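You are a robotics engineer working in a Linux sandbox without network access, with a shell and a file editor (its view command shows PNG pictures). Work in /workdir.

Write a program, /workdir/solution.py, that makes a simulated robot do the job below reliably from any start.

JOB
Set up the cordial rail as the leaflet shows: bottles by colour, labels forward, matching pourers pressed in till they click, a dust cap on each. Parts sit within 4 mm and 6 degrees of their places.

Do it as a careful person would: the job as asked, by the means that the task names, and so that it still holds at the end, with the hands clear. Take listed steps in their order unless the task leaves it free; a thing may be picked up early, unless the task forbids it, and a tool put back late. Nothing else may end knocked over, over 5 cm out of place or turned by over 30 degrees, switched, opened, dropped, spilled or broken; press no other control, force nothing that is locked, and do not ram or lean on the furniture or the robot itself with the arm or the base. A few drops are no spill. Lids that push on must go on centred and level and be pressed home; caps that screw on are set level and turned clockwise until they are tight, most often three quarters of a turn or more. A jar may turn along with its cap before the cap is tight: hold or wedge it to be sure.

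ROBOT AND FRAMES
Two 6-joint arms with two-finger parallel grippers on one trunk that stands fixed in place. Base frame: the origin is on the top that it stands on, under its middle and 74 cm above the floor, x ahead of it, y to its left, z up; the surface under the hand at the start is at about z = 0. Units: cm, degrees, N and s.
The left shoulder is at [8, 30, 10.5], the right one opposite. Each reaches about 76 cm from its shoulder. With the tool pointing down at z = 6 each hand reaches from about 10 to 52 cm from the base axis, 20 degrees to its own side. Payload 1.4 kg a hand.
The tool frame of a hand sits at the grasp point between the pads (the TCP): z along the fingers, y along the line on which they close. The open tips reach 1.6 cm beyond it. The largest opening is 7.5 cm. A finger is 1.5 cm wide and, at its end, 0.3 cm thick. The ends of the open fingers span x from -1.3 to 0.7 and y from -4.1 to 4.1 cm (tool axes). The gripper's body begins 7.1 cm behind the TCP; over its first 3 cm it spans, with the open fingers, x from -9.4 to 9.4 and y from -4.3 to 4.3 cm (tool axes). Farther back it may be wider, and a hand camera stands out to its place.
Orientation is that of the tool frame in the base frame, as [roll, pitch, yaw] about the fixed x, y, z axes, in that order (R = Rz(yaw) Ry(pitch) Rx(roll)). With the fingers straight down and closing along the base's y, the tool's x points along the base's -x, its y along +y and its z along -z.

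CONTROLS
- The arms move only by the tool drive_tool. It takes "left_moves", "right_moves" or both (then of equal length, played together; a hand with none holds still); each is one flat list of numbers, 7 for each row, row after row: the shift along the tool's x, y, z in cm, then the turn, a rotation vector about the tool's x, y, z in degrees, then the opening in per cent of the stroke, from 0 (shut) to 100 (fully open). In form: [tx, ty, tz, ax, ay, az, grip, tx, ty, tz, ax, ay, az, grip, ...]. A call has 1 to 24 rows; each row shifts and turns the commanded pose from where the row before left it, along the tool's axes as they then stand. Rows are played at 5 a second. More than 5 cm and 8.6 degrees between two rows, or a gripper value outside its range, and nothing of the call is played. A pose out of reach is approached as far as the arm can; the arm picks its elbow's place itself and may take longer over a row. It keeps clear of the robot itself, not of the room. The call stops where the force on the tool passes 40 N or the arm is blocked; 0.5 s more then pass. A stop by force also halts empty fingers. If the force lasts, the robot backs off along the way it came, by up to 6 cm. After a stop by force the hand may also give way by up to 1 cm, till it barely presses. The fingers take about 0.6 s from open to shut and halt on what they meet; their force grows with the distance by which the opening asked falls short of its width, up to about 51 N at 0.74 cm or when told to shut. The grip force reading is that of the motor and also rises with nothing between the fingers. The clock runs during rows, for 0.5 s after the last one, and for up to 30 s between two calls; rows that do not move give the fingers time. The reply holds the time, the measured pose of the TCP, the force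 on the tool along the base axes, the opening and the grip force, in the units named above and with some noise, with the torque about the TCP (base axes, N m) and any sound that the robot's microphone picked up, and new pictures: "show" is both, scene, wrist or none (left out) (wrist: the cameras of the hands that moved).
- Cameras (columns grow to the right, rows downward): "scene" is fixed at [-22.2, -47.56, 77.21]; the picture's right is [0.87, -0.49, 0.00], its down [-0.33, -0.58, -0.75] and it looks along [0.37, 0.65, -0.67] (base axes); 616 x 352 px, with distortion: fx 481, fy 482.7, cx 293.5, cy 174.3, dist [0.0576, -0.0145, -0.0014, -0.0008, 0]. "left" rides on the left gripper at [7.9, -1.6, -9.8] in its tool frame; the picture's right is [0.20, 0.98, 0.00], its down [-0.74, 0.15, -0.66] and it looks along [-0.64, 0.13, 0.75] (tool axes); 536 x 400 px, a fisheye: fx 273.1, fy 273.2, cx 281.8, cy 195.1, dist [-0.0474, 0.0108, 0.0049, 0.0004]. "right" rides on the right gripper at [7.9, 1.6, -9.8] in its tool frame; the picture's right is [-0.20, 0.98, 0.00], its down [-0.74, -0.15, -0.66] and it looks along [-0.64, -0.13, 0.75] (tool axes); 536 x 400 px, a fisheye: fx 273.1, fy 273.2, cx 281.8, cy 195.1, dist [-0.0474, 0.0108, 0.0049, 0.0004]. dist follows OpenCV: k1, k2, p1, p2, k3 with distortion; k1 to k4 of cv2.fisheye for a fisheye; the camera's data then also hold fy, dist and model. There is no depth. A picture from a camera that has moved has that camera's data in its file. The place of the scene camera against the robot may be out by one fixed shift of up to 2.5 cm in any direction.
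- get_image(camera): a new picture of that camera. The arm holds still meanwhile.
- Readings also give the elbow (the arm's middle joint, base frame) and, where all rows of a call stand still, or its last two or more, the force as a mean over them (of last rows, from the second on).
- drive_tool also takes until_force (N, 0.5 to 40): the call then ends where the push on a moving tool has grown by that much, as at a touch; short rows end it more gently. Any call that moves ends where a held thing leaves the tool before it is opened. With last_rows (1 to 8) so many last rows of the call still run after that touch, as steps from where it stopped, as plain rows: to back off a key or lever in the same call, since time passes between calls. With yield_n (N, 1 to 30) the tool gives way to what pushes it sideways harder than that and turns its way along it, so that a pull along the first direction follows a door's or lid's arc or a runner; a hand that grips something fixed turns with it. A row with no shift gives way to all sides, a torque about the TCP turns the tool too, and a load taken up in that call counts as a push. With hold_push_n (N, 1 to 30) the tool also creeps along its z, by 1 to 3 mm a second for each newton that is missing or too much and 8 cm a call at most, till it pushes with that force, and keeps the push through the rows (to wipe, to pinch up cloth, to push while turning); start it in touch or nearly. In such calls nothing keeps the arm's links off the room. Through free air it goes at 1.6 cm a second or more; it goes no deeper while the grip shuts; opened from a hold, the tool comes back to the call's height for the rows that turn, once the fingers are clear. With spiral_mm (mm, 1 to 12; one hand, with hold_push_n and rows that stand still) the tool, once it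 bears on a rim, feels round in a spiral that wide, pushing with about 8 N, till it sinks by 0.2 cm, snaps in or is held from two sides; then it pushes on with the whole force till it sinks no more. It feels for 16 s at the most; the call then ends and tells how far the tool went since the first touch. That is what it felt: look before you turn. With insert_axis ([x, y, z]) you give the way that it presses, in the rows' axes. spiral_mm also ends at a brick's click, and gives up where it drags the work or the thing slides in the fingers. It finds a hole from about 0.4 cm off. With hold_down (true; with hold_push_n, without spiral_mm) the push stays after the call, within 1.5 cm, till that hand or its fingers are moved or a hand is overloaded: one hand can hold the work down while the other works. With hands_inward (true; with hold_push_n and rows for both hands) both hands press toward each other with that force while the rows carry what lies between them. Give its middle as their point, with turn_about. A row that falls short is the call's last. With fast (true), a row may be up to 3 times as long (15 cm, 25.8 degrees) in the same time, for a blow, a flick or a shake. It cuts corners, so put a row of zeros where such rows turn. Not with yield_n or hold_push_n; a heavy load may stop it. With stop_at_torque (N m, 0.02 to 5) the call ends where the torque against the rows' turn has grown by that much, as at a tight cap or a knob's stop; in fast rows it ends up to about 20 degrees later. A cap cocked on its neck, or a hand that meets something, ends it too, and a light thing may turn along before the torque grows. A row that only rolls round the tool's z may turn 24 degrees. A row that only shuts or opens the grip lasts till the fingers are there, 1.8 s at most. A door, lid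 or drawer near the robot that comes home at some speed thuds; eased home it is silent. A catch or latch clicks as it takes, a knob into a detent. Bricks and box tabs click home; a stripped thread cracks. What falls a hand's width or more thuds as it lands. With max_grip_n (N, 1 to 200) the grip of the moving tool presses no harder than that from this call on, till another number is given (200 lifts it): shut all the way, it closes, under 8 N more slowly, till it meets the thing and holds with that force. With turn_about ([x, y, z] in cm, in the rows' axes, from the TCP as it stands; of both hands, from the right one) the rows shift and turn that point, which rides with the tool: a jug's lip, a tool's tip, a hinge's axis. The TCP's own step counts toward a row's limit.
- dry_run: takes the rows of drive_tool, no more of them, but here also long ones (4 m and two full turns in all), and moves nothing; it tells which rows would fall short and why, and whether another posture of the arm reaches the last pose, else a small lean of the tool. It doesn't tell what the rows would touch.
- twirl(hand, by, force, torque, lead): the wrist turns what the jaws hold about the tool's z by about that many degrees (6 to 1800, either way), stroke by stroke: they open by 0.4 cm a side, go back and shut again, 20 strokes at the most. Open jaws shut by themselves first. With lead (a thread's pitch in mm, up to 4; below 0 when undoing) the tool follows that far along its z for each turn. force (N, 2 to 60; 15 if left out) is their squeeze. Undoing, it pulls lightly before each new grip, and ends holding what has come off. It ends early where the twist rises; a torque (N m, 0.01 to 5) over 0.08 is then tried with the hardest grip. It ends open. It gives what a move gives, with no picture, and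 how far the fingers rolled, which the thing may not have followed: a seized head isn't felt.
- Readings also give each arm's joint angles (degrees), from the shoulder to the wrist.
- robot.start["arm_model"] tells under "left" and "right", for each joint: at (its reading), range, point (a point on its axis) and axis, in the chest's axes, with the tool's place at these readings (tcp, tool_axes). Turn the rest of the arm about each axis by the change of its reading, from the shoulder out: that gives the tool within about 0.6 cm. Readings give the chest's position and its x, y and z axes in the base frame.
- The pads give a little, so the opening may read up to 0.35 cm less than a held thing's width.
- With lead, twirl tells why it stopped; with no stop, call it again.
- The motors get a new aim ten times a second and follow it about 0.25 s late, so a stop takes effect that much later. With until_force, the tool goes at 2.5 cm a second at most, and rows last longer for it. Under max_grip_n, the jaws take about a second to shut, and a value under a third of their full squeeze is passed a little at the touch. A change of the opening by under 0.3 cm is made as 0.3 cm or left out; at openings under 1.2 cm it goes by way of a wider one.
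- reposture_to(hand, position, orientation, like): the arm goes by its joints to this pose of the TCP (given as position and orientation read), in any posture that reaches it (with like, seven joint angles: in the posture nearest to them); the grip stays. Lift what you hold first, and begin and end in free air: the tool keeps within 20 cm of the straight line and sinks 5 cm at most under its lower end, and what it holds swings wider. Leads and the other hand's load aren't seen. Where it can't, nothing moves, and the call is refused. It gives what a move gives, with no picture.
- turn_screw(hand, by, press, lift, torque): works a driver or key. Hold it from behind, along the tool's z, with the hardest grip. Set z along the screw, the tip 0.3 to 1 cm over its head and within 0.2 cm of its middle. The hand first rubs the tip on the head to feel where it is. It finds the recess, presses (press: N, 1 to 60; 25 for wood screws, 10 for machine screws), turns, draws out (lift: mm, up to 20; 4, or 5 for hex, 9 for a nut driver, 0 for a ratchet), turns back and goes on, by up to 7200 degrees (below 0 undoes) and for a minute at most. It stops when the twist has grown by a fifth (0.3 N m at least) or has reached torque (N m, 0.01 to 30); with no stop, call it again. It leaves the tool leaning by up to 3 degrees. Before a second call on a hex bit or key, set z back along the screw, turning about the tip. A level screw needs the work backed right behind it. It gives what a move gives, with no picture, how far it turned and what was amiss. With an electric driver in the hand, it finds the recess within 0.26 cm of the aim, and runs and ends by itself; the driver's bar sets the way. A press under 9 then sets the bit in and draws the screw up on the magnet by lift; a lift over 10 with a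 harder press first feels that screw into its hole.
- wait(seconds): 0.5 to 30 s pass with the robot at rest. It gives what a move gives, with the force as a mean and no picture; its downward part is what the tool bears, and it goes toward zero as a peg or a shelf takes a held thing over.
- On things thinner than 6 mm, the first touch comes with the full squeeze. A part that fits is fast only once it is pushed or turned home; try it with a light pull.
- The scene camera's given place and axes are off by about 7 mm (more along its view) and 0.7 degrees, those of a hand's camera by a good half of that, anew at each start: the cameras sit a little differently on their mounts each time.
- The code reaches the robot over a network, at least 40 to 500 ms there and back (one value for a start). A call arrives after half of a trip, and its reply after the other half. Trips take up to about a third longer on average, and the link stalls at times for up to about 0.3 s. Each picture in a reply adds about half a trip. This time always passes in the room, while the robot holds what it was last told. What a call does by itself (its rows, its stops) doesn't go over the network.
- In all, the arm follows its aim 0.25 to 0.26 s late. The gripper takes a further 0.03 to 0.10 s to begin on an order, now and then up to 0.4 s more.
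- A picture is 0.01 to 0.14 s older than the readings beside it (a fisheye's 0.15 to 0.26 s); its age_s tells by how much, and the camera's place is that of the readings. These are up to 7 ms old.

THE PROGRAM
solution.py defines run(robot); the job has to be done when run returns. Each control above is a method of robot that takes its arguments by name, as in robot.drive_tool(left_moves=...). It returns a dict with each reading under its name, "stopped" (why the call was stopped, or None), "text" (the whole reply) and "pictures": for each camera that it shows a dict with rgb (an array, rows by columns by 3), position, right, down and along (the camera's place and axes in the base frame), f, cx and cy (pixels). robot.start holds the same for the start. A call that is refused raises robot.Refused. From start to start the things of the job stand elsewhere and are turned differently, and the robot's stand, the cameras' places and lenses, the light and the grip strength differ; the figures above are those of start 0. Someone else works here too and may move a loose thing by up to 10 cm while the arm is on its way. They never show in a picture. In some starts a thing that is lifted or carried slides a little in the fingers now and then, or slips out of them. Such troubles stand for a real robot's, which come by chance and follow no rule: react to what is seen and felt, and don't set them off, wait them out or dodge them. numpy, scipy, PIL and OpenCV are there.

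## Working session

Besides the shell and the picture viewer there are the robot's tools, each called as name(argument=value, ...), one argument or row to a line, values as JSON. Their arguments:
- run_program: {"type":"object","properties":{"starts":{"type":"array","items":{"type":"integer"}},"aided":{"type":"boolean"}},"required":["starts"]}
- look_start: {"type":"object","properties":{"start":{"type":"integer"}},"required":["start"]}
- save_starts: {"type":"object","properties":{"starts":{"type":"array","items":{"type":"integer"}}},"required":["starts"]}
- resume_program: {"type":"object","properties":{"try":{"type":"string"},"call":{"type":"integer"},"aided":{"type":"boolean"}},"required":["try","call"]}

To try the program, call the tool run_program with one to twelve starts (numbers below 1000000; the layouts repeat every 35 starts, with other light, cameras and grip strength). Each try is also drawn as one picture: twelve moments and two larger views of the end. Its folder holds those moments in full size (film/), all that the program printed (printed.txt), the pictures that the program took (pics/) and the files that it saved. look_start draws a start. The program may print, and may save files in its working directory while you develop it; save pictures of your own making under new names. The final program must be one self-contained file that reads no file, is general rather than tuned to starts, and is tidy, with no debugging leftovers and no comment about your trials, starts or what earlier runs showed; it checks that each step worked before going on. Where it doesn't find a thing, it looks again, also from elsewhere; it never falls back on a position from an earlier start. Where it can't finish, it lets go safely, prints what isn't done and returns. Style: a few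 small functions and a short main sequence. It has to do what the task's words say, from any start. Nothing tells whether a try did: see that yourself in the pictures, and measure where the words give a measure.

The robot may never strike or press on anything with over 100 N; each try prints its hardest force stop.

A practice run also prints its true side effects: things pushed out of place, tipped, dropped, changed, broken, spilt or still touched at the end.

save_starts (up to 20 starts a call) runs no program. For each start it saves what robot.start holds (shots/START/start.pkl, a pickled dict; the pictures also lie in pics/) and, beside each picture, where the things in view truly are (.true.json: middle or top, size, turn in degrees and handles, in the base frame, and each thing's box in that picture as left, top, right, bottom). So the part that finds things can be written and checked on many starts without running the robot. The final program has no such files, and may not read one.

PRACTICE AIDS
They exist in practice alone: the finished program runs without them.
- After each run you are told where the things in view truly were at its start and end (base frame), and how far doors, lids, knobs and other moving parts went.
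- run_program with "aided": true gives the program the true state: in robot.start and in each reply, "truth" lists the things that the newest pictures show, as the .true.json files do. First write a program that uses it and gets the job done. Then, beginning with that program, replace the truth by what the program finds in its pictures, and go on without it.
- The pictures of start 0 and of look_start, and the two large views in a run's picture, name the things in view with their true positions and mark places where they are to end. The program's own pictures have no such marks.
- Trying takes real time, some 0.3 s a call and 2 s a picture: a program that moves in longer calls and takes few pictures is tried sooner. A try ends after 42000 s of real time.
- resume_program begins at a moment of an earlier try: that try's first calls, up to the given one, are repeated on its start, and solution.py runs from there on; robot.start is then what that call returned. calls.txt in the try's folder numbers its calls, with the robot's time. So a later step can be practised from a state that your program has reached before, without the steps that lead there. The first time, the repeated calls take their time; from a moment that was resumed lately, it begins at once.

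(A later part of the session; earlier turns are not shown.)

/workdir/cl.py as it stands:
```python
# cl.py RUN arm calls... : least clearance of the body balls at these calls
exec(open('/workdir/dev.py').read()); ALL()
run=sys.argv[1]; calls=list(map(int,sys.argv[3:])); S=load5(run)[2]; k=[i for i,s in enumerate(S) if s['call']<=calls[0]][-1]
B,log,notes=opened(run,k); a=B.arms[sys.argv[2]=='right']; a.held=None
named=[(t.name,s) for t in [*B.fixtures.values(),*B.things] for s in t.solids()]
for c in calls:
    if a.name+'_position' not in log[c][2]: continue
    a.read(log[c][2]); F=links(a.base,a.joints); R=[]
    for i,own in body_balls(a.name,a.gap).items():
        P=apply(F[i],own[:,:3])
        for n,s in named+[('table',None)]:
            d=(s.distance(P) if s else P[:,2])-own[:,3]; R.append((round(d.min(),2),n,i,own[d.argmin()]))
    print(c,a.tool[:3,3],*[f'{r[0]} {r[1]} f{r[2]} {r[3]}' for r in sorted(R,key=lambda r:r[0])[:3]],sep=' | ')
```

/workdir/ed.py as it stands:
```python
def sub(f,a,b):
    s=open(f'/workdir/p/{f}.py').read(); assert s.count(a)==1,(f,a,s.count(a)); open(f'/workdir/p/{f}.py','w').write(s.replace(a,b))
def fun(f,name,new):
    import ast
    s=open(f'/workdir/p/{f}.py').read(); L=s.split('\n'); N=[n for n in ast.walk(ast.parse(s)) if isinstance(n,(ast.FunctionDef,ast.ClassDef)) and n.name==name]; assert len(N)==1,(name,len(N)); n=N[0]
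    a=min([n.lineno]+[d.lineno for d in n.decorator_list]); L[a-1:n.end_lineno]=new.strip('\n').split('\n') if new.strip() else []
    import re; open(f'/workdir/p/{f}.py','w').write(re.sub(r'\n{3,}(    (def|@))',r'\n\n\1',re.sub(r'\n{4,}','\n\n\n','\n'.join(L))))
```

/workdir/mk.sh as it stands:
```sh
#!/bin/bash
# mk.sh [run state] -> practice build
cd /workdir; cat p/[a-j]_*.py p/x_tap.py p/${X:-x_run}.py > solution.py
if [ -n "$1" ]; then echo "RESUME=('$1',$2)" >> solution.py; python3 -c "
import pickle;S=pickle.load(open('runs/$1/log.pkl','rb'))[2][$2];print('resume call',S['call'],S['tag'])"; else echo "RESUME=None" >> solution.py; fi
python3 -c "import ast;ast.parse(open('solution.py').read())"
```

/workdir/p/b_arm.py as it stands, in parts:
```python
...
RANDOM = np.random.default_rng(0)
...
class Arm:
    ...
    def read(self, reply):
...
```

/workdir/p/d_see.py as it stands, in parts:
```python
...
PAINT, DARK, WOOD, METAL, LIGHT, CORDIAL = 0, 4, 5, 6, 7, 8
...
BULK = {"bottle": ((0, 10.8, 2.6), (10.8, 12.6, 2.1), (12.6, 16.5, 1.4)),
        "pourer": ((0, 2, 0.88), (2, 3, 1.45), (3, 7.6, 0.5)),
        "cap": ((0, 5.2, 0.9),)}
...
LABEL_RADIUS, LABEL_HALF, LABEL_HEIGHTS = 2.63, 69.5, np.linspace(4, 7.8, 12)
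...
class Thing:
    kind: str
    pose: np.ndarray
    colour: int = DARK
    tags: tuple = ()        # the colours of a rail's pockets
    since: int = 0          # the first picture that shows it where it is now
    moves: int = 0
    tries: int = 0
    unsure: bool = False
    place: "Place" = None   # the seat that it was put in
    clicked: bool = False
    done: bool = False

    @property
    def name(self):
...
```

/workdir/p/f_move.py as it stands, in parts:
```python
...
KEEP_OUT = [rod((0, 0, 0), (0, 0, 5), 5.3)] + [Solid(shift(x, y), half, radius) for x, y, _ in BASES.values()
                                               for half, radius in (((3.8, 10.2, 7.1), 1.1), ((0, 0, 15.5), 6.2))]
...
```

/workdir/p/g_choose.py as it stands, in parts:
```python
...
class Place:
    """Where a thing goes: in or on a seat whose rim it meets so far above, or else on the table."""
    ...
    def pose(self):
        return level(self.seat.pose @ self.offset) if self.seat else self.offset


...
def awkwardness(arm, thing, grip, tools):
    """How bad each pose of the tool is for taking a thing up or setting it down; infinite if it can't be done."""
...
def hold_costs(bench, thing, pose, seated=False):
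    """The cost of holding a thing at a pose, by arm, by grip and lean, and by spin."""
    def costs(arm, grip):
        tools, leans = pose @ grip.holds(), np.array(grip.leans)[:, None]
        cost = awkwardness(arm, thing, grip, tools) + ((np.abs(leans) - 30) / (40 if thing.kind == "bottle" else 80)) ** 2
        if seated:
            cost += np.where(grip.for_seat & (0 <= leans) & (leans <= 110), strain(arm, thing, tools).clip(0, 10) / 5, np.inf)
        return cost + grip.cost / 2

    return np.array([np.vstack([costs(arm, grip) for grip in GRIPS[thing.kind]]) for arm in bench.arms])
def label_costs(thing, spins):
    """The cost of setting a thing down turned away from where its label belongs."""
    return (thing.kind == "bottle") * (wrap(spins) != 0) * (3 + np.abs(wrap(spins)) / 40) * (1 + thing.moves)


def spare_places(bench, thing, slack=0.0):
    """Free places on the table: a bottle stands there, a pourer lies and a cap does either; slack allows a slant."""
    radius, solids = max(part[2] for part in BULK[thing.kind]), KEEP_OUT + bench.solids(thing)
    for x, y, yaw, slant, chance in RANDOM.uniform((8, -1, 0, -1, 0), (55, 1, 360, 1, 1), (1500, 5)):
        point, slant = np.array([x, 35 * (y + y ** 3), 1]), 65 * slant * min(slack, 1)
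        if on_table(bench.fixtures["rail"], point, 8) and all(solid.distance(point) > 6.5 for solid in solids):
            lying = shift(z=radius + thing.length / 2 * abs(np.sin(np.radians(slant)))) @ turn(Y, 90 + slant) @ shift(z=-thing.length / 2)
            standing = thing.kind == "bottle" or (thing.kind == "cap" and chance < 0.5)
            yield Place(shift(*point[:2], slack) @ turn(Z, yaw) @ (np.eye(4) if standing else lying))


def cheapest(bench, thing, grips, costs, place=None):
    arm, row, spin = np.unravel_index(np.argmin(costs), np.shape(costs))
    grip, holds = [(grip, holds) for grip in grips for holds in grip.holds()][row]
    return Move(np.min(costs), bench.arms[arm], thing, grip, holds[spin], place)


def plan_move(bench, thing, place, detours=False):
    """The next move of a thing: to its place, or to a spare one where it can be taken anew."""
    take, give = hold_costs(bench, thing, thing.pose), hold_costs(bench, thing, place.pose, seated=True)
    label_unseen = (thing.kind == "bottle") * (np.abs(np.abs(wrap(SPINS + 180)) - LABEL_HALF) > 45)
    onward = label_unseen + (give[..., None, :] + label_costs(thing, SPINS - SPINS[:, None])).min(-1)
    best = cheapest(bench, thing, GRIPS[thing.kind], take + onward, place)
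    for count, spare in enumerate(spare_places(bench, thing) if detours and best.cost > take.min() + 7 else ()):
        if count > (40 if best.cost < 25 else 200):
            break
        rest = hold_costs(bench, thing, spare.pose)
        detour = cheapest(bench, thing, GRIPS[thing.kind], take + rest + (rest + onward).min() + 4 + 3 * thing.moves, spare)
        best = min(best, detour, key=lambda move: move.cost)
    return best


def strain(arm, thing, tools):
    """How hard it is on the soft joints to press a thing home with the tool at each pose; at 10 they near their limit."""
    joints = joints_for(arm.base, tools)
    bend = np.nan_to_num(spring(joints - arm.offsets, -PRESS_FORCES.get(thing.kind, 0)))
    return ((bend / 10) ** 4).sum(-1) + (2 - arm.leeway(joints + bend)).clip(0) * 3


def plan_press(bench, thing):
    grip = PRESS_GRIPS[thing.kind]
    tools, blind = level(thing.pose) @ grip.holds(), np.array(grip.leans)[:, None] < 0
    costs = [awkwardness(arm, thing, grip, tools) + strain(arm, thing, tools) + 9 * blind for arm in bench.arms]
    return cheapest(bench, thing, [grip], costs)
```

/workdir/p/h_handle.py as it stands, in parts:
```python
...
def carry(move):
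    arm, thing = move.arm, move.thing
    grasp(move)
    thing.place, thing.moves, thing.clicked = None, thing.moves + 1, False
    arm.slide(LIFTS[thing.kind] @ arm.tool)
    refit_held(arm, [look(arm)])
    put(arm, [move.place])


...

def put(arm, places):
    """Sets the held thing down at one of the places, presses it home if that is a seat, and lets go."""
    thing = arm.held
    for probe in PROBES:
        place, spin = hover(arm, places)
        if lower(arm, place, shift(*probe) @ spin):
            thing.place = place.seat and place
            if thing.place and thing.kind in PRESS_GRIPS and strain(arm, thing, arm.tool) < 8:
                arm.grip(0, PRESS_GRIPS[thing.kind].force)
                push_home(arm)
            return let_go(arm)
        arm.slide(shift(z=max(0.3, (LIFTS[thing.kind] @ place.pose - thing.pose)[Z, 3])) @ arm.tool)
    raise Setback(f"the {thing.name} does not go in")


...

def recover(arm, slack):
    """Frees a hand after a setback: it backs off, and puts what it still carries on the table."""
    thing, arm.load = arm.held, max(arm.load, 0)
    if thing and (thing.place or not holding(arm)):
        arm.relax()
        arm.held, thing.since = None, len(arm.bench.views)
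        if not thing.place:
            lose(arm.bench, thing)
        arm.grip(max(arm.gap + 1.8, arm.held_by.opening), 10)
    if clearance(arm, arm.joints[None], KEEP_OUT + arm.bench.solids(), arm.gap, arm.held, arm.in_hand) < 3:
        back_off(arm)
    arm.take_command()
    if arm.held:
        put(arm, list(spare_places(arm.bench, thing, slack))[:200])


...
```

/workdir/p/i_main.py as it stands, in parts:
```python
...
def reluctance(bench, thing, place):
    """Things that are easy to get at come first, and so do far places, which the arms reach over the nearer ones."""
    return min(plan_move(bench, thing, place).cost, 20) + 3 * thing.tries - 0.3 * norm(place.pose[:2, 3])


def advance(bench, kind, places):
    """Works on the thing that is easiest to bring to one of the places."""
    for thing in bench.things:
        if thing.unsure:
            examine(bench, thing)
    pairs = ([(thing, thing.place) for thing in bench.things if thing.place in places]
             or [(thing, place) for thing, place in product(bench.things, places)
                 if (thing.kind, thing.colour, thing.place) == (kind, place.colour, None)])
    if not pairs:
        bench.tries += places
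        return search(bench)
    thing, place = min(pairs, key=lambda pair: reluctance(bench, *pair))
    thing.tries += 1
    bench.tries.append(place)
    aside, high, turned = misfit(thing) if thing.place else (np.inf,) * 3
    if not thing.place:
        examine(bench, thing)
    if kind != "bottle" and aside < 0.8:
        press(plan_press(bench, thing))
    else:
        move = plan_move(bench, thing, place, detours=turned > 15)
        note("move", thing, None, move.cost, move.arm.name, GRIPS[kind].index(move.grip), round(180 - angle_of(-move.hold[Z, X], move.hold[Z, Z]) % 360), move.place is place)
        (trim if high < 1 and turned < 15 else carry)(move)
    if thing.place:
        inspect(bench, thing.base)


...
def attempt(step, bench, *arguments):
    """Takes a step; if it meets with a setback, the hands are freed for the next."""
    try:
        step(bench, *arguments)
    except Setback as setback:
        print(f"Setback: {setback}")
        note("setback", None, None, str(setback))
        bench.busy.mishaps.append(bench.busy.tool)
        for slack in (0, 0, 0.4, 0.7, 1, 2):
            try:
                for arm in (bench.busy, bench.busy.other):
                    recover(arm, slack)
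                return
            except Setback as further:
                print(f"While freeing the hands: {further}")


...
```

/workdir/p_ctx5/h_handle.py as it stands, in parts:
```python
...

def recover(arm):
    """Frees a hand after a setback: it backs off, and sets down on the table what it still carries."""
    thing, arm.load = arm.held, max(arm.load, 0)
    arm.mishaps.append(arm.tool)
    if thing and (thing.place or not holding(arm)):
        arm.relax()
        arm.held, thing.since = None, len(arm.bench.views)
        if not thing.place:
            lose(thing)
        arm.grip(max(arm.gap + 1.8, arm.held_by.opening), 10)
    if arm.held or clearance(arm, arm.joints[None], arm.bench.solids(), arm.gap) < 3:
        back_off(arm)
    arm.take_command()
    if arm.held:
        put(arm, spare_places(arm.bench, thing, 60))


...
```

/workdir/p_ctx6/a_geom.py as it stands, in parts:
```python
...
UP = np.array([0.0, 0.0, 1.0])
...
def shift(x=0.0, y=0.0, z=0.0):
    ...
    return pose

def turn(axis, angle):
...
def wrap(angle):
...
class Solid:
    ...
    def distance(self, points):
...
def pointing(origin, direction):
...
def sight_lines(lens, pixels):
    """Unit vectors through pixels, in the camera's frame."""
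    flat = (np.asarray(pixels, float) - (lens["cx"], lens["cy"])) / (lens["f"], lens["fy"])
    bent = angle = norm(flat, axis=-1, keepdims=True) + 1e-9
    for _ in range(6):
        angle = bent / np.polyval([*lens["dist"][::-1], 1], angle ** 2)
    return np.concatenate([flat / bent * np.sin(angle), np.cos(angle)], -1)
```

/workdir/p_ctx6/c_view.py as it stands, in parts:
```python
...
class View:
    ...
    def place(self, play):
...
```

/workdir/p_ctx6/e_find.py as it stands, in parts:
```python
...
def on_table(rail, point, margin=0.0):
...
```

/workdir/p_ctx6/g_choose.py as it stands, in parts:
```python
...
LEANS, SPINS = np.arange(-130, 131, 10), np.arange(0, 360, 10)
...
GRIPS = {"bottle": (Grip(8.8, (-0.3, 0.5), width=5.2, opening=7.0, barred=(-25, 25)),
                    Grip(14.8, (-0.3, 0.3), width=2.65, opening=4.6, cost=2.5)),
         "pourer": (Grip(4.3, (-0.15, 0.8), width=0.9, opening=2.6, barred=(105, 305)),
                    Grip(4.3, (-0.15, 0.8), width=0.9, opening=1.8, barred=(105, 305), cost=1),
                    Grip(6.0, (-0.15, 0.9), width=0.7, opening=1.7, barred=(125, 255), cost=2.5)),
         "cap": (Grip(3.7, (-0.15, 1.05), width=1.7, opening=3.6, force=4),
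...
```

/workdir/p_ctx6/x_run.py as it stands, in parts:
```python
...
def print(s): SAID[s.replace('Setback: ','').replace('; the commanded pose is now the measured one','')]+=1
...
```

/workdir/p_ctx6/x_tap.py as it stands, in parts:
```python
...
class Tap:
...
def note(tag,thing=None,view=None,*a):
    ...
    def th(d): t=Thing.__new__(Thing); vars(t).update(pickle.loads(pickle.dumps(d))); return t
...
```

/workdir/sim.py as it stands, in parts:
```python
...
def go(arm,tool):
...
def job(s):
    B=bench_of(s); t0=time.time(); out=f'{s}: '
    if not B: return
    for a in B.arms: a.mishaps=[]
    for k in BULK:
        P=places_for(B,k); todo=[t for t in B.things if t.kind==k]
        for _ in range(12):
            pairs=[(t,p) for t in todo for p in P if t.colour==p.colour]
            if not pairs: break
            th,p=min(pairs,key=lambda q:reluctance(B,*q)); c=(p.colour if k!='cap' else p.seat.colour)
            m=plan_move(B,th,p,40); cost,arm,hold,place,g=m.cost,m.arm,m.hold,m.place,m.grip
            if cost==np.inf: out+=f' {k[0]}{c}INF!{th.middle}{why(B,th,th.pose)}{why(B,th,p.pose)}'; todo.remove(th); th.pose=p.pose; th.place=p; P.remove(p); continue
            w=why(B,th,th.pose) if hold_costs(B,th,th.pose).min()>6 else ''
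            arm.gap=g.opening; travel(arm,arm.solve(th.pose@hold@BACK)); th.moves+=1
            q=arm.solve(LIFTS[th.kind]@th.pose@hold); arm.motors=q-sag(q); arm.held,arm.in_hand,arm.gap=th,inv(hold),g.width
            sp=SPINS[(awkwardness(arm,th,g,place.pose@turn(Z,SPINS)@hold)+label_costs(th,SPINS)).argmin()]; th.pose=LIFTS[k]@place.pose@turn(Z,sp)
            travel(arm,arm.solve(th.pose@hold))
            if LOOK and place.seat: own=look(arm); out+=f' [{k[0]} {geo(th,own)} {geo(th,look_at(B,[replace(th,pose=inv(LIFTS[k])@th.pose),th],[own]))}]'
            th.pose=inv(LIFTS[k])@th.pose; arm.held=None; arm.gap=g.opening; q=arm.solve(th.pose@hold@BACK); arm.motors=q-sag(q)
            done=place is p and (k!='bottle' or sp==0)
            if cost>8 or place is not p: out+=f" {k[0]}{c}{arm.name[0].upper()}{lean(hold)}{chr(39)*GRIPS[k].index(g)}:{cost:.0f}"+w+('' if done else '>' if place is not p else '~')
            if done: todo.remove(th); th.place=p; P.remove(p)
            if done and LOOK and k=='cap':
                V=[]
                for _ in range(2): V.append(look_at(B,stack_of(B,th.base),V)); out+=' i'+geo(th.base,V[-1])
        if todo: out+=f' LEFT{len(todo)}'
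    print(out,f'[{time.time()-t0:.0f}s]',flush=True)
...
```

```bash
cd /workdir && export OMP_NUM_THREADS=1 && python3 - <<'E'
from ed import *
sub('g_choose','''    colour: int = DARK

    @property''','''    colour: int = DARK
    cost: float = 0.0

    @property''')
fun('g_choose','spare_places','''
def spare_places(bench, thing, slacks=(0,)):
    """Free places on the table: a bottle stands there, a pourer lies and a cap does either; with slack, raised and aslant."""
    radius, solids = max(part[2] for part in BULK[thing.kind]), KEEP_OUT + bench.solids(thing)
    for x, y, yaw, slant, chance in RANDOM.uniform((8, -1, 0, -1, 0), (55, 1, 360, 1, 1), (1500, 5)):
        point, slack = np.array([x, 35 * (y + y ** 3), 1]), RANDOM.choice(slacks)
        if on_table(bench.fixtures["rail"], point, 8) and (room := min(solid.distance(point) for solid in solids)) > 6.5:
            lying = turn(Y, 90 + 65 * slant * min(slack, 1)) @ shift(z=-thing.length / 2)
            lying = shift(z=radius + abs(lying[Z, 3])) @ lying
            standing = thing.kind == "bottle" or (thing.kind == "cap" and chance < 0.5)
            yield Place(shift(*point[:2], slack) @ turn(Z, yaw) @ (np.eye(4) if standing else lying), cost=8 * slack + 2 * abs(y) + 20 / room)
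''')
fun('g_choose','plan_move','''
def plan_move(bench, thing, place, detours=False):
    """The next move of a thing: to its place, or to a spare one where it can be taken anew."""
    take, give = hold_costs(bench, thing, thing.pose), hold_costs(bench, thing, place.pose, seated=True)
    label_unseen = (thing.kind == "bottle") * (np.abs(np.abs(wrap(SPINS + 180)) - LABEL_HALF) > 45)
    onward = label_unseen + (give[..., None, :] + label_costs(thing, SPINS - SPINS[:, None])).min(-1)
    best = cheapest(bench, thing, GRIPS[thing.kind], take + onward, place)
    if not detours or not best.cost > take.min() + give.min() + 5:
        return best
    for count, spare in enumerate(spare_places(bench, thing)):
        if count > (30 if best.cost < 25 else 90):
            break
        rest = hold_costs(bench, thing, spare.pose)
        detour = cheapest(bench, thing, GRIPS[thing.kind], take + rest + (rest + onward).min() + 4 + 3 * thing.moves, spare)
        best = min(best, detour, key=lambda move: move.cost)
    return best if best.cost < np.inf else cheapest(bench, thing, GRIPS[thing.kind], take)


def plan_clearing(bench, thing):
    """The move that takes away a loose thing which leaves no good hold on this one, if there is such a thing."""
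    def take(one):
        return cheapest(bench, one, GRIPS[one.kind], hold_costs(bench, one, one.pose))

    things, hemmed_in = bench.things, take(thing).cost
    for other in things if hemmed_in > 8 else ():
        bench.things = [one for one in things if one is not other]
        freed, bench.things = take(thing).cost, things
        if not other.place and freed + take(other).cost + 4 < hemmed_in:
            return take(other)
    return None


def crowding(bench, kind, places):
    """How hard each of the places would be to get at with the others filled."""
    things, stand_ins = bench.things, [Thing(kind, place.pose) for place in places]
    bench.things = [thing for thing in things if thing.place not in places] + stand_ins
    costs = [-2 * np.log(np.exp(-hold_costs(bench, one, one.pose, seated=True) / 2).sum() + 1e-6) for one in stand_ins]
    bench.things = things
    return costs
''')
sub('h_handle','put(arm, [move.place])','put(arm, move.place)')
sub('h_handle','''def put(arm, places):
    """Sets the held thing down at one of the places, presses it home if that is a seat, and lets go."""
    thing = arm.held
''','''def put(arm, place=None):
    """Sets the held thing down at a place, or else wherever that is handy, presses it home in a seat, and lets go."""
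    thing, places = arm.held, [place] if place else list(spare_places(arm.bench, arm.held, (0, 0, 0.4, 0.7, 1, 2)))
''')
sub('h_handle','put(arm, list(spare_places(arm.bench, thing, slack))[:200])','put(arm)')
sub('h_handle','def recover(arm, slack):','def recover(arm):')
sub('h_handle','''strain(arm, thing, tools).clip(0, 10) / 5
''','''strain(arm, thing, tools).clip(0, 10) / 5
    costs += [[place.cost] for place in places]
''')
sub('i_main','for slack in (0, 0, 0.4, 0.7, 1, 2):','for _ in range(6):')
sub('i_main','recover(arm, slack)','recover(arm)')
fun('i_main','reluctance','''
def first_of(bench, pairs, places):
    """Of pairs of a thing and a place, the one that is easiest now and would suffer most from waiting."""
    urgency = crowding(bench, pairs[0][0].kind, places)
    return min(pairs, key=lambda pair: min(plan_move(bench, *pair).cost, 14) + 3 * pair[0].tries - urgency[places.index(pair[1])])
''')
sub('i_main','thing, place = min(pairs, key=lambda pair: reluctance(bench, *pair))','thing, place = first_of(bench, pairs, places)')
sub('i_main','move = plan_move(bench, thing, place, detours=turned > 15)','move = plan_clearing(bench, thing) or plan_move(bench, thing, place, detours=turned > 15)')
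sub('i_main','note("move", thing, None, move.cost, move.arm.name, GRIPS[kind].index','note("move", move.thing, None, move.cost, move.arm.name, GRIPS[move.thing.kind].index')
sub('i_main','(trim if high < 1 and turned < 15 else carry)(move)','(trim if move.place and high < 1 and turned < 15 else carry)(move)')
s=open('sim.py').read()
s=s.replace("th,p=min(pairs,key=lambda q:reluctance(B,*q))","th,p=first_of(B,pairs,P); th.tries+=1").replace("m=plan_move(B,th,p,40); cost,arm,hold,place,g=m.cost,m.arm,m.hold,m.place,m.grip","m=plan_clearing(B,th) or plan_move(B,th,p,40); cost,arm,hold,place,g=m.cost,m.arm,m.hold,m.place,m.grip\n            if m.thing is not th: out+=' CLEAR '+m.thing.name; th=m.thing\n            if not place: SP=list(spare_places(B,th,(0,0,.4,.7,1,2))); place=SP[(awkwardness(arm,th,g,np.array([q.pose@turn(Z,SPINS)@hold for q in SP])).min(1)+[q.cost for q in SP]).argmin()]; out+=f' ASIDE{place.cost:.0f}'").replace("GRIPS[k].index(g)","GRIPS[th.kind].index(g)")
s=s.replace("            done=place is p","            if not place.seat and not th.upright: th.pose=pointing(th.middle*(1,1,0)+UP*(1.45 if th.kind=='pourer' else .9),th.pose[:3,2]*(1,1,0))@shift(z=-th.length/2)\n            done=place is p")
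open('sim.py','w').write(s)
E
(timeout 560 python3 sim.py 0 21 > tmp/s1.txt 2>&1 & timeout 560 python3 sim.py 33 > tmp/s2.txt 2>&1; wait); cat tmp/s1.txt tmp/s2.txt | cut -c1-400 | head -50
```

```text
0:  b0L30':9~ b0L30':12~ b3L30:8> ASIDE2 c1R20:2> c1R50:19> [82s]
21:  b0L60:9~ b0L50':9 b3L50:9> p2INF![ 17.  -14.7   1.5](holder@0:-0.5,cap@0:-0.2)(green bottle@0:1.6,green bottle@0:1.6) [62s]
33:  b3L30:13> b2L30:13> b0R30:6> p3R100:44> p3L80'':35 ASIDE6 p2R20:1> p2R-50:17> p1R-70''':14> c3INF![  5.6 -49.3   3.4](unreach,holder@0:2.9)(green pourer@0:-0.6,unreach) c2R10:16> c2R20:16> c2L60':11 [134s]
```

```bash
cd /workdir && ./mk.sh
```

```text
(no output)
```

run_program(
  starts=[1,2,3,5,6,7,8,9,11,13,21,34],
  aided=true,
)

```text
start 1: the simulator could not run this start; take another

start 2: the simulator could not run this start; take another

start 3: the simulator could not run this start; take another

start 5: the simulator could not run this start; take another

start 6: the simulator could not run this start; take another

start 7: the simulator could not run this start; take another

start 8: the simulator could not run this start; take another

start 9: the simulator could not run this start; take another

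start 11: the simulator could not run this start; take another

start 13: the simulator could not run this start; take another

start 21: the simulator could not run this start; take another

start 34: the simulator could not run this start; take another
```

```bash
cd /workdir && ls runs | tail -5; ls -la runs/025* 2>/dev/null | head -20; wc -l solution.py; tail -12 solution.py | cut -c1-200; OMP_NUM_THREADS=1 python3 -c "
import importlib.util,sys
s=importlib.util.spec_from_file_location('solution','solution.py'); m=importlib.util.module_from_spec(s); sys.modules['solution']=m; s.loader.exec_module(m); print('imports ok', m.run)"; free -m | head -2; ps aux --sort=-%mem | head -4 | cut -c1-150
```

```text
025_start5
025_start6
025_start7
025_start8
025_start9
runs/025_start1:
total 132
drwxr-xr-x  4 agent agent  4096 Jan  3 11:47 .
drwxr-xr-x 75 agent agent  4096 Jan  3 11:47 ..
drwxr-xr-x  2 agent agent 20480 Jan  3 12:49 .link
drwxr-xr-x  2 agent agent 12288 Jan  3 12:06 pics
-rw-r--r--  1 agent agent     0 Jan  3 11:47 printed.txt
-rw-r--r--  1 agent agent 92564 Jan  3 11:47 solution.py

runs/025_start11:
total 136
drwxr-xr-x  4 agent agent  4096 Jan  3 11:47 .
drwxr-xr-x 75 agent agent  4096 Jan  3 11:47 ..
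drwxr-xr-x  2 agent agent 20480 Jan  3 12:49 .link
drwxr-xr-x  2 agent agent 12288 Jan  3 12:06 pics
-rw-r--r--  1 agent agent     0 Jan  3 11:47 printed.txt
-rw-r--r--  1 agent agent 92564 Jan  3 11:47 solution.py

runs/025_start13:
total 132
1849 solution.py
    log,notes,S,V,lens=load5(run); return restore(robot,S[k],with_pics(run,log,V[:S[k]['n']]),lens)
import builtins,collections
SAID=collections.Counter()
def print(s): SAID[s.replace('Setback: ','').replace('; the commanded pose is now the measured one','')]+=1
def run(robot):
    robot=Tap(robot); bench=resumed(robot,*RESUME) if RESUME else Bench(robot)
    try:
        if not RESUME: attempt(take_stock,bench); state(bench,'stock')
        work(bench)
    except Exception: print(traceback.format_exc()[-600:])
    finally: builtins.print(' | '.join(f'{k} x{n}' if n>1 else k for k,n in SAID.items())); state(bench,'end'); save(bench)
RESUME=None
imports ok <function run at 0x7f68d3309bc0>
               total        used        free      shared  buff/cache   available
Mem:            3984         398        3499          13         321        3585
USER       PID %CPU %MEM    VSZ   RSS TTY      STAT START   TIME COMMAND
root         1  0.4  0.3  66568 14164 ?        S<Ll 05:45   2:10 /process_api --firecracker-init --addr 0.0.0.0:2024 --max-ws-buffer-size 32768 --bloc
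agent     9369  0.0  0.1   7112  4208 ?        R    12:59   0:00 ps aux --sort=-%mem
```

run_program(
  starts=[1,2,3,5,8,9,13,21,34],
  aided=true,
)

```text
start 1: the program ran to its end; ended at 3072 s after 1380 calls; force stops 0; side effects: none; picture: runs/026_start1/film.png
truly, at the start (base frame, cm): cherry cordial bottle middle [34.4, 66.0, 8.3], turned 106.0 degrees; black dust cap middle [16.4, 4.0, 3.4], turned -107.0 degrees; lemon cordial bottle middle [23.8, 43.7, 8.3], turned 132.0 degrees; black dust cap middle [39.7, -16.6, 2.6], turned -23.0 degrees; mint cordial bottle middle [26.2, 58.0, 8.3], turned 115.0 degrees; black dust cap middle [11.6, 5.4, 3.4], turned -107.0 degrees; violet cordial bottle middle [40.3, 51.5, 8.3], turned 64.0 degrees; red pourer middle [22.2, 2.3, 4.8], turned -107.0 degrees; yellow pourer middle [29.1, 4.7, 1.4], turned 85.0 degrees; green pourer middle [45.0, -16.5, 1.5], turned 7.0 degrees; purple pourer middle [33.1, -3.4, 1.5], turned 46.0 degrees; leaflet middle [54.6, 21.4, 13.3], turned -90.0 degrees; pourer holder middle [18.9, 0.1, 1.5], turned -107.0 degrees
truly, at the end (base frame, cm): cherry cordial bottle middle [31.0, 37.5, 8.8], turned -90.0 degrees; black dust cap middle [31.0, 21.0, 20.8], turned -95.0 degrees; lemon cordial bottle middle [31.1, 29.4, 8.8], turned -91.0 degrees; black dust cap middle [31.1, 12.5, 20.8], turned -24.0 degrees; mint cordial bottle middle [31.2, 21.0, 8.8], turned -89.0 degrees; black dust cap middle [31.0, 29.4, 20.8], turned -62.0 degrees; violet cordial bottle middle [31.2, 12.5, 8.8], turned -92.0 degrees; black dust cap middle [30.9, 37.4, 20.8], turned -23.0 degrees; red pourer middle [31.0, 37.5, 18.8], turned -55.0 degrees; yellow pourer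 middle [31.1, 29.4, 18.8], turned -92.0 degrees; green pourer middle [31.2, 21.0, 18.8], turned -121.0 degrees; purple pourer middle [31.2, 12.5, 18.8], turned 149.0 degrees
no hand can get at the yellow pourer x3 | The rail is set up.

start 2: the program ran to its end; ended at 3001 s after 1365 calls; force stops 0; side effects: none; picture: runs/026_start2/film.png
truly, at the start (base frame, cm): cherry cordial bottle middle [47.6, 41.9, 8.3], turned 17.0 degrees; black dust cap middle [23.9, -22.4, 3.4], turned -92.0 degrees; lemon cordial bottle middle [22.6, 11.3, 8.3], turned -112.0 degrees; black dust cap middle [43.7, -36.0, 2.6], turned 9.0 degrees; mint cordial bottle middle [19.7, 35.7, 8.3], turned -81.0 degrees; black dust cap middle [20.3, -21.8, 3.4], turned -80.0 degrees; violet cordial bottle middle [34.2, 34.7, 8.3], turned 32.0 degrees; black dust cap middle [20.3, -35.1, 2.6], turned 85.0 degrees; red pourer middle [29.9, -22.6, 4.8], turned -92.0 degrees; yellow pourer middle [36.1, -16.6, 1.5], turned -135.0 degrees; green pourer middle [32.7, -33.6, 1.5], turned -12.0 degrees; purple pourer middle [42.1, -26.8, 1.5], turned -18.0 degrees; pourer holder middle [27.3, -25.5, 1.5], turned -92.0 degrees; leaflet middle [60.1, -1.5, 13.3], turned -84.0 degrees
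truly, at the end (base frame, cm): black dust cap middle [36.1, 9.4, 20.8], turned -92.0 degrees; lemon cordial bottle middle [36.1, 9.3, 8.8], turned -89.0 degrees; black dust cap middle [35.9, -7.5, 20.8], turned 71.0 degrees; mint cordial bottle middle [35.9, 0.8, 8.8], turned -90.0 degrees; violet cordial bottle middle [36.0, -7.5, 8.8], turned -91.0 degrees; black dust cap middle [35.8, 0.8, 20.8], turned -156.0 degrees; yellow pourer middle [36.1, 9.3, 18.8], turned -171.0 degrees; green pourer middle [35.9, 0.8, 18.8], turned -151.0 degrees; purple pourer middle [36.0, -7.5, 18.8], turned -145.0 degrees
the right arm fell short | While freeing the hands: the right arm fell short x5 | The rail is set up.

start 3: the program ran to its end; ended at 3449 s after 1717 calls; force stops 1, the hardest at 118 N; side effects: none; picture: runs/026_start3/film.png
truly, at the start (base frame, cm): cherry cordial bottle middle [69.2, 36.3, 8.3], turned -7.0 degrees; black dust cap middle [24.2, 3.0, 2.6], turned -157.0 degrees; lemon cordial bottle middle [53.7, 36.1, 8.3], turned -14.0 degrees; black dust cap middle [8.0, -7.7, 2.6], turned -5.0 degrees; mint cordial bottle middle [59.2, 51.0, 8.3], turned -21.0 degrees; black dust cap middle [23.2, 9.9, 2.6], turned 161.0 degrees; violet cordial bottle middle [63.5, 20.3, 8.3], turned -25.0 degrees; black dust cap middle [11.8, -2.0, 3.4], turned -137.0 degrees; red pourer middle [26.5, -1.5, 1.5], turned -54.0 degrees; yellow pourer middle [33.2, -15.5, 1.5], turned -115.0 degrees; green pourer middle [19.4, -10.0, 4.8], turned -137.0 degrees; purple pourer middle [27.0, -19.1, 1.5], turned 37.0 degrees; pourer holder middle [19.8, -6.1, 1.5], turned -137.0 degrees; leaflet middle [64.6, 0.3, 13.3], turned -136.0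 degrees
truly, at the end (base frame, cm): cherry cordial bottle middle [51.8, 22.4, 8.8], turned -137.0 degrees; black dust cap middle [40.0, 10.3, 20.9], turned -62.0 degrees; lemon cordial bottle middle [46.0, 16.4, 8.8], turned -136.0 degrees; black dust cap middle [34.3, 4.6, 21.8], turned 74.0 degrees; mint cordial bottle middle [40.2, 10.3, 8.8], turned -136.0 degrees; black dust cap middle [46.0, 16.5, 21.8], turned -106.0 degrees; violet cordial bottle middle [34.4, 4.5, 8.8], turned -134.0 degrees; black dust cap middle [51.9, 22.5, 21.8], turned -53.0 degrees; red pourer middle [51.8, 22.4, 18.8], turned 163.0 degrees; yellow pourer middle [46.0, 16.4, 18.8], turned -60.0 degrees; green pourer middle [40.2, 10.3, 18.8], turned -73.0 degrees; purple pourer middle [34.4, 4.5, 18.8], turned -135.0 degrees
the yellow pourer cannot be set down as it is held | the red pourer cannot be set down as it is held | no hand can get at the cap x42 | the left arm fell short | While freeing the hands: stopped in row 1 (left hand): the force on the tool passed its limit at 118 N (the readings are from after the stop) | the cap cannot be set down as it is held x2 | Not done: the cap of the red cordial, the cap of the yellow cordial, the cap of the purple cordial

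start 5: the program ran to its end; ended at 3957 s after 1853 calls; force stops 0; side effects: none; picture: runs/026_start5/film.png
truly, at the start (base frame, cm): cherry cordial bottle middle [79.7, 22.5, 8.3], turned -27.0 degrees; black dust cap middle [20.3, 3.9, 0.9], turned -45.0 degrees; lemon cordial bottle middle [58.3, 31.7, 8.3], turned 61.0 degrees; black dust cap middle [14.7, -3.2, 3.4], turned -91.0 degrees; mint cordial bottle middle [66.5, 51.9, 8.3], turned -138.0 degrees; black dust cap middle [22.5, 14.0, 2.6], turned 74.0 degrees; violet cordial bottle middle [61.8, 41.4, 8.3], turned -122.0 degrees; black dust cap middle [4.1, -6.8, 0.9], turned -45.0 degrees; red pourer middle [24.1, -2.3, 1.5], turned 138.0 degrees; yellow pourer middle [31.6, -5.7, 1.5], turned 84.0 degrees; green pourer middle [17.5, -11.1, 4.8], turned -135.0 degrees; purple pourer middle [30.9, -15.5, 1.5], turned 44.0 degrees; pourer holder middle [17.9, -7.2, 1.5], turned -135.0 degrees; leaflet middle [59.5, -1.5, 13.3], turned -138.0 degrees
truly, at the end (base frame, cm): cherry cordial bottle middle [52.1, 22.4, 8.8], turned -136.0 degrees; black dust cap middle [40.0, 10.5, 21.8], turned -171.0 degrees; lemon cordial bottle middle [46.1, 16.3, 8.8], turned -135.0 degrees; black dust cap middle [51.9, 22.4, 21.8], turned 0.0 degrees; mint cordial bottle middle [40.2, 10.4, 8.8], turned -134.0 degrees; black dust cap middle [46.0, 16.3, 20.9], turned 92.0 degrees; violet cordial bottle middle [34.4, 4.5, 8.8], turned -137.0 degrees; black dust cap middle [34.3, 4.6, 21.9], turned 45.0 degrees; red pourer middle [52.1, 22.4, 18.8], turned 72.0 degrees; yellow pourer middle [46.1, 16.3, 18.8], turned 145.0 degrees; green pourer middle [40.2, 10.4, 18.8], turned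 -66.0 degrees; purple pourer middle [34.4, 4.5, 18.8], turned -124.0 degrees
the left hand is held up | stopped in row 9 (left hand): the held thing left the tool | a pose is out of reach | stopped in row 14 (right hand): the held thing left the tool | the yellow pourer is not where it was x3 | the yellow pourer is not between the fingers | no hand can get at the cap x42 | the left arm fell short | While freeing the hands: the left arm fell short | the right arm fell short x2 | Not done: the cap of the red cordial, the cap of the green cordial, the cap of the purple cordial

start 8: the program ran to its end; ended at 3137 s after 1494 calls; force stops 0; side effects: none; picture: runs/026_start8/film.png
truly, at the start (base frame, cm): cherry cordial bottle middle [57.3, 32.0, 8.3], turned 60.0 degrees; black dust cap middle [29.8, -20.3, 3.4], turned 73.0 degrees; lemon cordial bottle middle [22.2, 6.6, 8.3], turned 34.0 degrees; black dust cap middle [22.2, -39.7, 2.6], turned 90.0 degrees; mint cordial bottle middle [27.2, 39.5, 8.3], turned -80.0 degrees; black dust cap middle [26.5, -8.9, 0.9], turned -22.0 degrees; violet cordial bottle middle [46.9, 24.8, 8.3], turned -117.0 degrees; red pourer middle [35.8, -18.9, 4.8], turned -110.0 degrees; yellow pourer middle [43.9, -16.5, 1.5], turned 147.0 degrees; green pourer middle [39.7, -37.2, 1.5], turned 6.0 degrees; purple pourer middle [51.0, -29.3, 1.5], turned -55.0 degrees; pourer holder middle [32.4, -20.8, 1.5], turned -110.0 degrees; leaflet middle [62.1, 4.7, 13.3], turned -91.0 degrees
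truly, at the end (base frame, cm): cherry cordial bottle middle [36.0, 17.7, 8.8], turned -90.0 degrees; black dust cap middle [36.0, 9.1, 20.8], turned 37.0 degrees; lemon cordial bottle middle [36.1, 9.1, 8.8], turned -89.0 degrees; black dust cap middle [36.1, -7.6, 20.9], turned -116.0 degrees; mint cordial bottle middle [36.1, 0.9, 8.8], turned -90.0 degrees; black dust cap middle [36.2, 0.9, 21.9], turned 20.0 degrees; violet cordial bottle middle [36.1, -7.7, 8.8], turned -90.0 degrees; black dust cap middle [35.9, 17.7, 20.8], turned -104.0 degrees; red pourer middle [36.0, 17.7, 18.8], turned -57.0 degrees; yellow pourer middle [36.1, 9.1, 18.8], turned -161.0 degrees; green pourer middle [36.1, 0.9, 18.8], turned -130.0 degrees; purple pourer middle [36.1, -7.7, 18.8], turned -158.0 degrees
the yellow pourer is not where it was | no hand can get at the cap x11 | Not done: the cap of the green cordial

start 9: the program ran to its end; ended at 3020 s after 1544 calls; force stops 0; side effects: none; picture: runs/026_start9/film.png
truly, at the start (base frame, cm): cherry cordial bottle middle [76.0, 29.0, 8.3], turned 130.0 degrees; black dust cap middle [12.7, -6.4, 3.4], turned 179.0 degrees; lemon cordial bottle middle [52.8, 41.3, 8.3], turned 14.0 degrees; black dust cap middle [3.6, -15.3, 0.9], turned -58.0 degrees; mint cordial bottle middle [46.9, 49.0, 8.3], turned -23.0 degrees; black dust cap middle [17.6, 15.8, 2.6], turned -4.0 degrees; violet cordial bottle middle [51.3, 29.6, 8.3], turned 40.0 degrees; black dust cap middle [6.5, -7.8, 3.4], turned -151.0 degrees; red pourer middle [20.8, -7.8, 1.5], turned -23.0 degrees; yellow pourer middle [30.5, -9.9, 1.5], turned 29.0 degrees; green pourer middle [11.9, -17.3, 4.8], turned -151.0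 degrees; purple pourer middle [14.6, -22.1, 4.8], turned -151.0 degrees; pourer holder middle [13.3, -13.7, 1.5], turned -151.0 degrees; leaflet middle [62.5, -1.7, 13.3], turned -135.0 degrees
truly, at the end (base frame, cm): cherry cordial bottle middle [48.7, 18.9, 8.8], turned -136.0 degrees; black dust cap middle [48.6, 18.8, 20.8], turned -76.0 degrees; lemon cordial bottle middle [42.4, 12.9, 8.8], turned -134.0 degrees; black dust cap middle [30.9, 1.0, 21.9], turned -99.0 degrees; mint cordial bottle middle [36.5, 6.9, 8.8], turned -136.0 degrees; black dust cap middle [42.3, 12.9, 20.9], turned 58.0 degrees; violet cordial bottle middle [30.9, 0.9, 8.8], turned -134.0 degrees; black dust cap middle [36.5, 7.0, 21.8], turned 97.0 degrees; red pourer middle [48.7, 18.9, 18.8], turned 157.0 degrees; yellow pourer middle [42.4, 12.9, 18.8], turned -91.0 degrees; green pourer middle [36.5, 6.9, 18.8], turned -58.0 degrees; purple pourer middle [30.9, 0.9, 18.8], turned -51.0 degrees
the left hand is held up x2 | the red pourer is not where it was | no hand can get at the cap x20 | the cap is not where it was | Not done: the cap of the green cordial, the cap of the purple cordial

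start 13: the program ran to its end; ended at 4146 s after 2063 calls; force stops 0; side effects: none; picture: runs/026_start13/film.png
truly, at the start (base frame, cm): cherry cordial bottle middle [34.3, 33.5, 8.3], turned -87.0 degrees; black dust cap middle [29.8, -30.4, 3.4], turned -156.0 degrees; lemon cordial bottle middle [24.1, 10.3, 8.3], turned 83.0 degrees; black dust cap middle [30.5, -39.0, 3.4], turned -90.0 degrees; mint cordial bottle middle [18.6, 36.2, 8.3], turned -46.0 degrees; black dust cap middle [25.1, -16.6, 2.6], turned -11.0 degrees; violet cordial bottle middle [38.7, 18.4, 8.3], turned -133.0 degrees; black dust cap middle [25.5, -39.0, 3.4], turned -90.0 degrees; red pourer middle [36.1, -27.7, 1.5], turned -79.0 degrees; yellow pourer middle [44.7, -27.9, 1.5], turned -52.0 degrees; green pourer middle [36.5, -39.0, 4.8], turned -90.0 degrees; purple pourer middle [49.9, -33.6, 1.5], turned 132.0 degrees; pourer holder middle [34.0, -36.0, 1.5], turned -90.0 degrees; leaflet middle [59.6, 6.6, 13.3], turned -92.0 degrees
truly, at the end (base frame, cm): cherry cordial bottle middle [36.2, 7.7, 8.8], turned -93.0 degrees; black dust cap middle [35.9, -9.3, 20.8], turned -118.0 degrees; lemon cordial bottle middle [36.1, -0.7, 8.8], turned -90.0 degrees; black dust cap middle [30.5, -39.0, 3.4], turned -90.0 degrees; mint cordial bottle middle [35.9, -9.3, 8.8], turned -89.0 degrees; black dust cap middle [36.1, 7.7, 20.8], turned -2.0 degrees; violet cordial bottle middle [9.8, -6.6, 2.6], turned -75.0 degrees; black dust cap middle [36.0, -0.8, 20.9], turned -21.0 degrees; red pourer middle [36.2, 7.7, 18.8], turned 7.0 degrees; yellow pourer middle [36.1, -0.7, 18.8], turned -110.0 degrees; green pourer middle [35.9, -9.3, 18.8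], turned -21.0 degrees; purple pourer middle [49.9, -33.6, 1.5], turned 132.0 degrees
the left hand is held up | the right hand is held up x2 | stopped in row 10 (right hand): the held thing left the tool | the purple bottle had to be searched for | stopped in row 9 (right hand): the held thing left the tool | Not done: the bottle of the purple cordial, the pourer of the purple cordial, the cap of the purple cordial

start 21: the program ran to its end; ended at 3987 s after 1939 calls; force stops 0; side effects: none; picture: runs/026_start21/film.png
truly, at the start (base frame, cm): cherry cordial bottle middle [68.0, 40.9, 8.3], turned 38.0 degrees; black dust cap middle [19.0, -5.7, 3.4], turned -88.0 degrees; lemon cordial bottle middle [49.7, 42.5, 8.3], turned 72.0 degrees; black dust cap middle [11.5, -13.2, 2.6], turned 5.0 degrees; mint cordial bottle middle [66.1, 51.1, 8.3], turned 89.0 degrees; black dust cap middle [18.7, 1.6, 3.4], turned 58.0 degrees; violet cordial bottle middle [60.0, 26.4, 8.3], turned 4.0 degrees; black dust cap middle [6.0, 8.1, 2.6], turned -14.0 degrees; red pourer middle [27.8, -2.6, 1.5], turned 120.0 degrees; yellow pourer middle [33.5, -15.1, 1.5], turned 5.0 degrees; green pourer middle [17.0, -14.7, 1.5], turned 125.0 degrees; purple pourer middle [26.9, -21.7, 1.5], turned -13.0 degrees; pourer holder middle [19.8, -7.1, 1.5], turned -135.0 degrees; leaflet middle [67.9, 0.7, 13.3], turned -129.0 degrees
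truly, at the end (base frame, cm): cherry cordial bottle middle [51.9, 22.4, 8.8], turned -133.0 degrees; black dust cap middle [34.0, 4.4, 20.8], turned -106.0 degrees; lemon cordial bottle middle [46.2, 16.3, 8.8], turned -136.0 degrees; black dust cap middle [51.8, 22.4, 21.8], turned 98.0 degrees; mint cordial bottle middle [40.3, 10.5, 8.8], turned -134.0 degrees; black dust cap middle [46.1, 16.3, 20.8], turned 129.0 degrees; violet cordial bottle middle [34.1, 4.4, 8.8], turned -135.0 degrees; black dust cap middle [40.3, 10.4, 20.9], turned -23.0 degrees; red pourer middle [51.9, 22.4, 18.8], turned -138.0 degrees; yellow pourer middle [46.2, 16.3, 18.8], turned 7.0 degrees; green pourer middle [40.3, 10.5, 18.8], turned -44.0 degrees; purple pourer middle [34.1, 4.4, 18.8], turned -133.0 degrees
the green bottle is not where it was | the yellow pourer is not where it was | stopped in row 9 (right hand): the held thing left the tool | the green pourer is not where it was x5 | no hand can get at the green pourer x3 | the yellow pourer cannot be set down as it is held | the green pourer is not between the fingers | no hand can get at the cap x22 | the left arm fell short | While freeing the hands: the left arm fell short | Not done: the cap of the red cordial

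start 34: the program ran to its end; ended at 3281 s after 1536 calls; force stops 0; side effects: none; picture: runs/026_start34/film.png
truly, at the start (base frame, cm): cherry cordial bottle middle [31.0, 52.2, 8.3], turned -178.0 degrees; black dust cap middle [22.3, -7.7, 3.4], turned 141.0 degrees; lemon cordial bottle middle [21.0, 38.0, 8.3], turned 39.0 degrees; black dust cap middle [29.7, -23.8, 2.6], turned -65.0 degrees; mint cordial bottle middle [14.8, 51.5, 8.3], turned -58.0 degrees; black dust cap middle [20.5, -3.2, 3.4], turned -112.0 degrees; violet cordial bottle middle [37.3, 36.2, 8.3], turned -56.0 degrees; black dust cap middle [24.3, -23.8, 2.6], turned 12.0 degrees; red pourer middle [30.2, -1.8, 1.4], turned -130.0 degrees; yellow pourer middle [35.9, -9.3, 4.8], turned -112.0 degrees; green pourer middle [30.3, -18.7, 1.5], turned 165.0 degrees; purple pourer middle [37.8, -17.2, 1.5], turned -125.0 degrees; leaflet middle [59.2, 17.8, 13.3], turned -95.0 degrees; pourer holder middle [27.3, -9.1, 1.5], turned -112.0 degrees
truly, at the end (base frame, cm): cherry cordial bottle middle [36.1, 27.4, 8.8], turned -91.0 degrees; black dust cap middle [36.1, 18.9, 20.8], turned 170.0 degrees; lemon cordial bottle middle [36.1, 19.0, 8.8], turned -91.0 degrees; black dust cap middle [36.0, 2.3, 20.8], turned -80.0 degrees; mint cordial bottle middle [36.0, 10.7, 8.8], turned -89.0 degrees; black dust cap middle [36.1, 27.4, 20.8], turned -94.0 degrees; violet cordial bottle middle [36.1, 2.3, 8.8], turned -91.0 degrees; black dust cap middle [36.0, 10.6, 20.8], turned -5.0 degrees; red pourer middle [36.1, 27.4, 18.8], turned -146.0 degrees; green pourer middle [36.0, 10.7, 18.8], turned -121.0 degrees; purple pourer middle [36.1, 2.3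, 18.8], turned 109.0 degrees
the green pourer is not where it was | the green pourer is not between the fingers x2 | The rail is set up.
```

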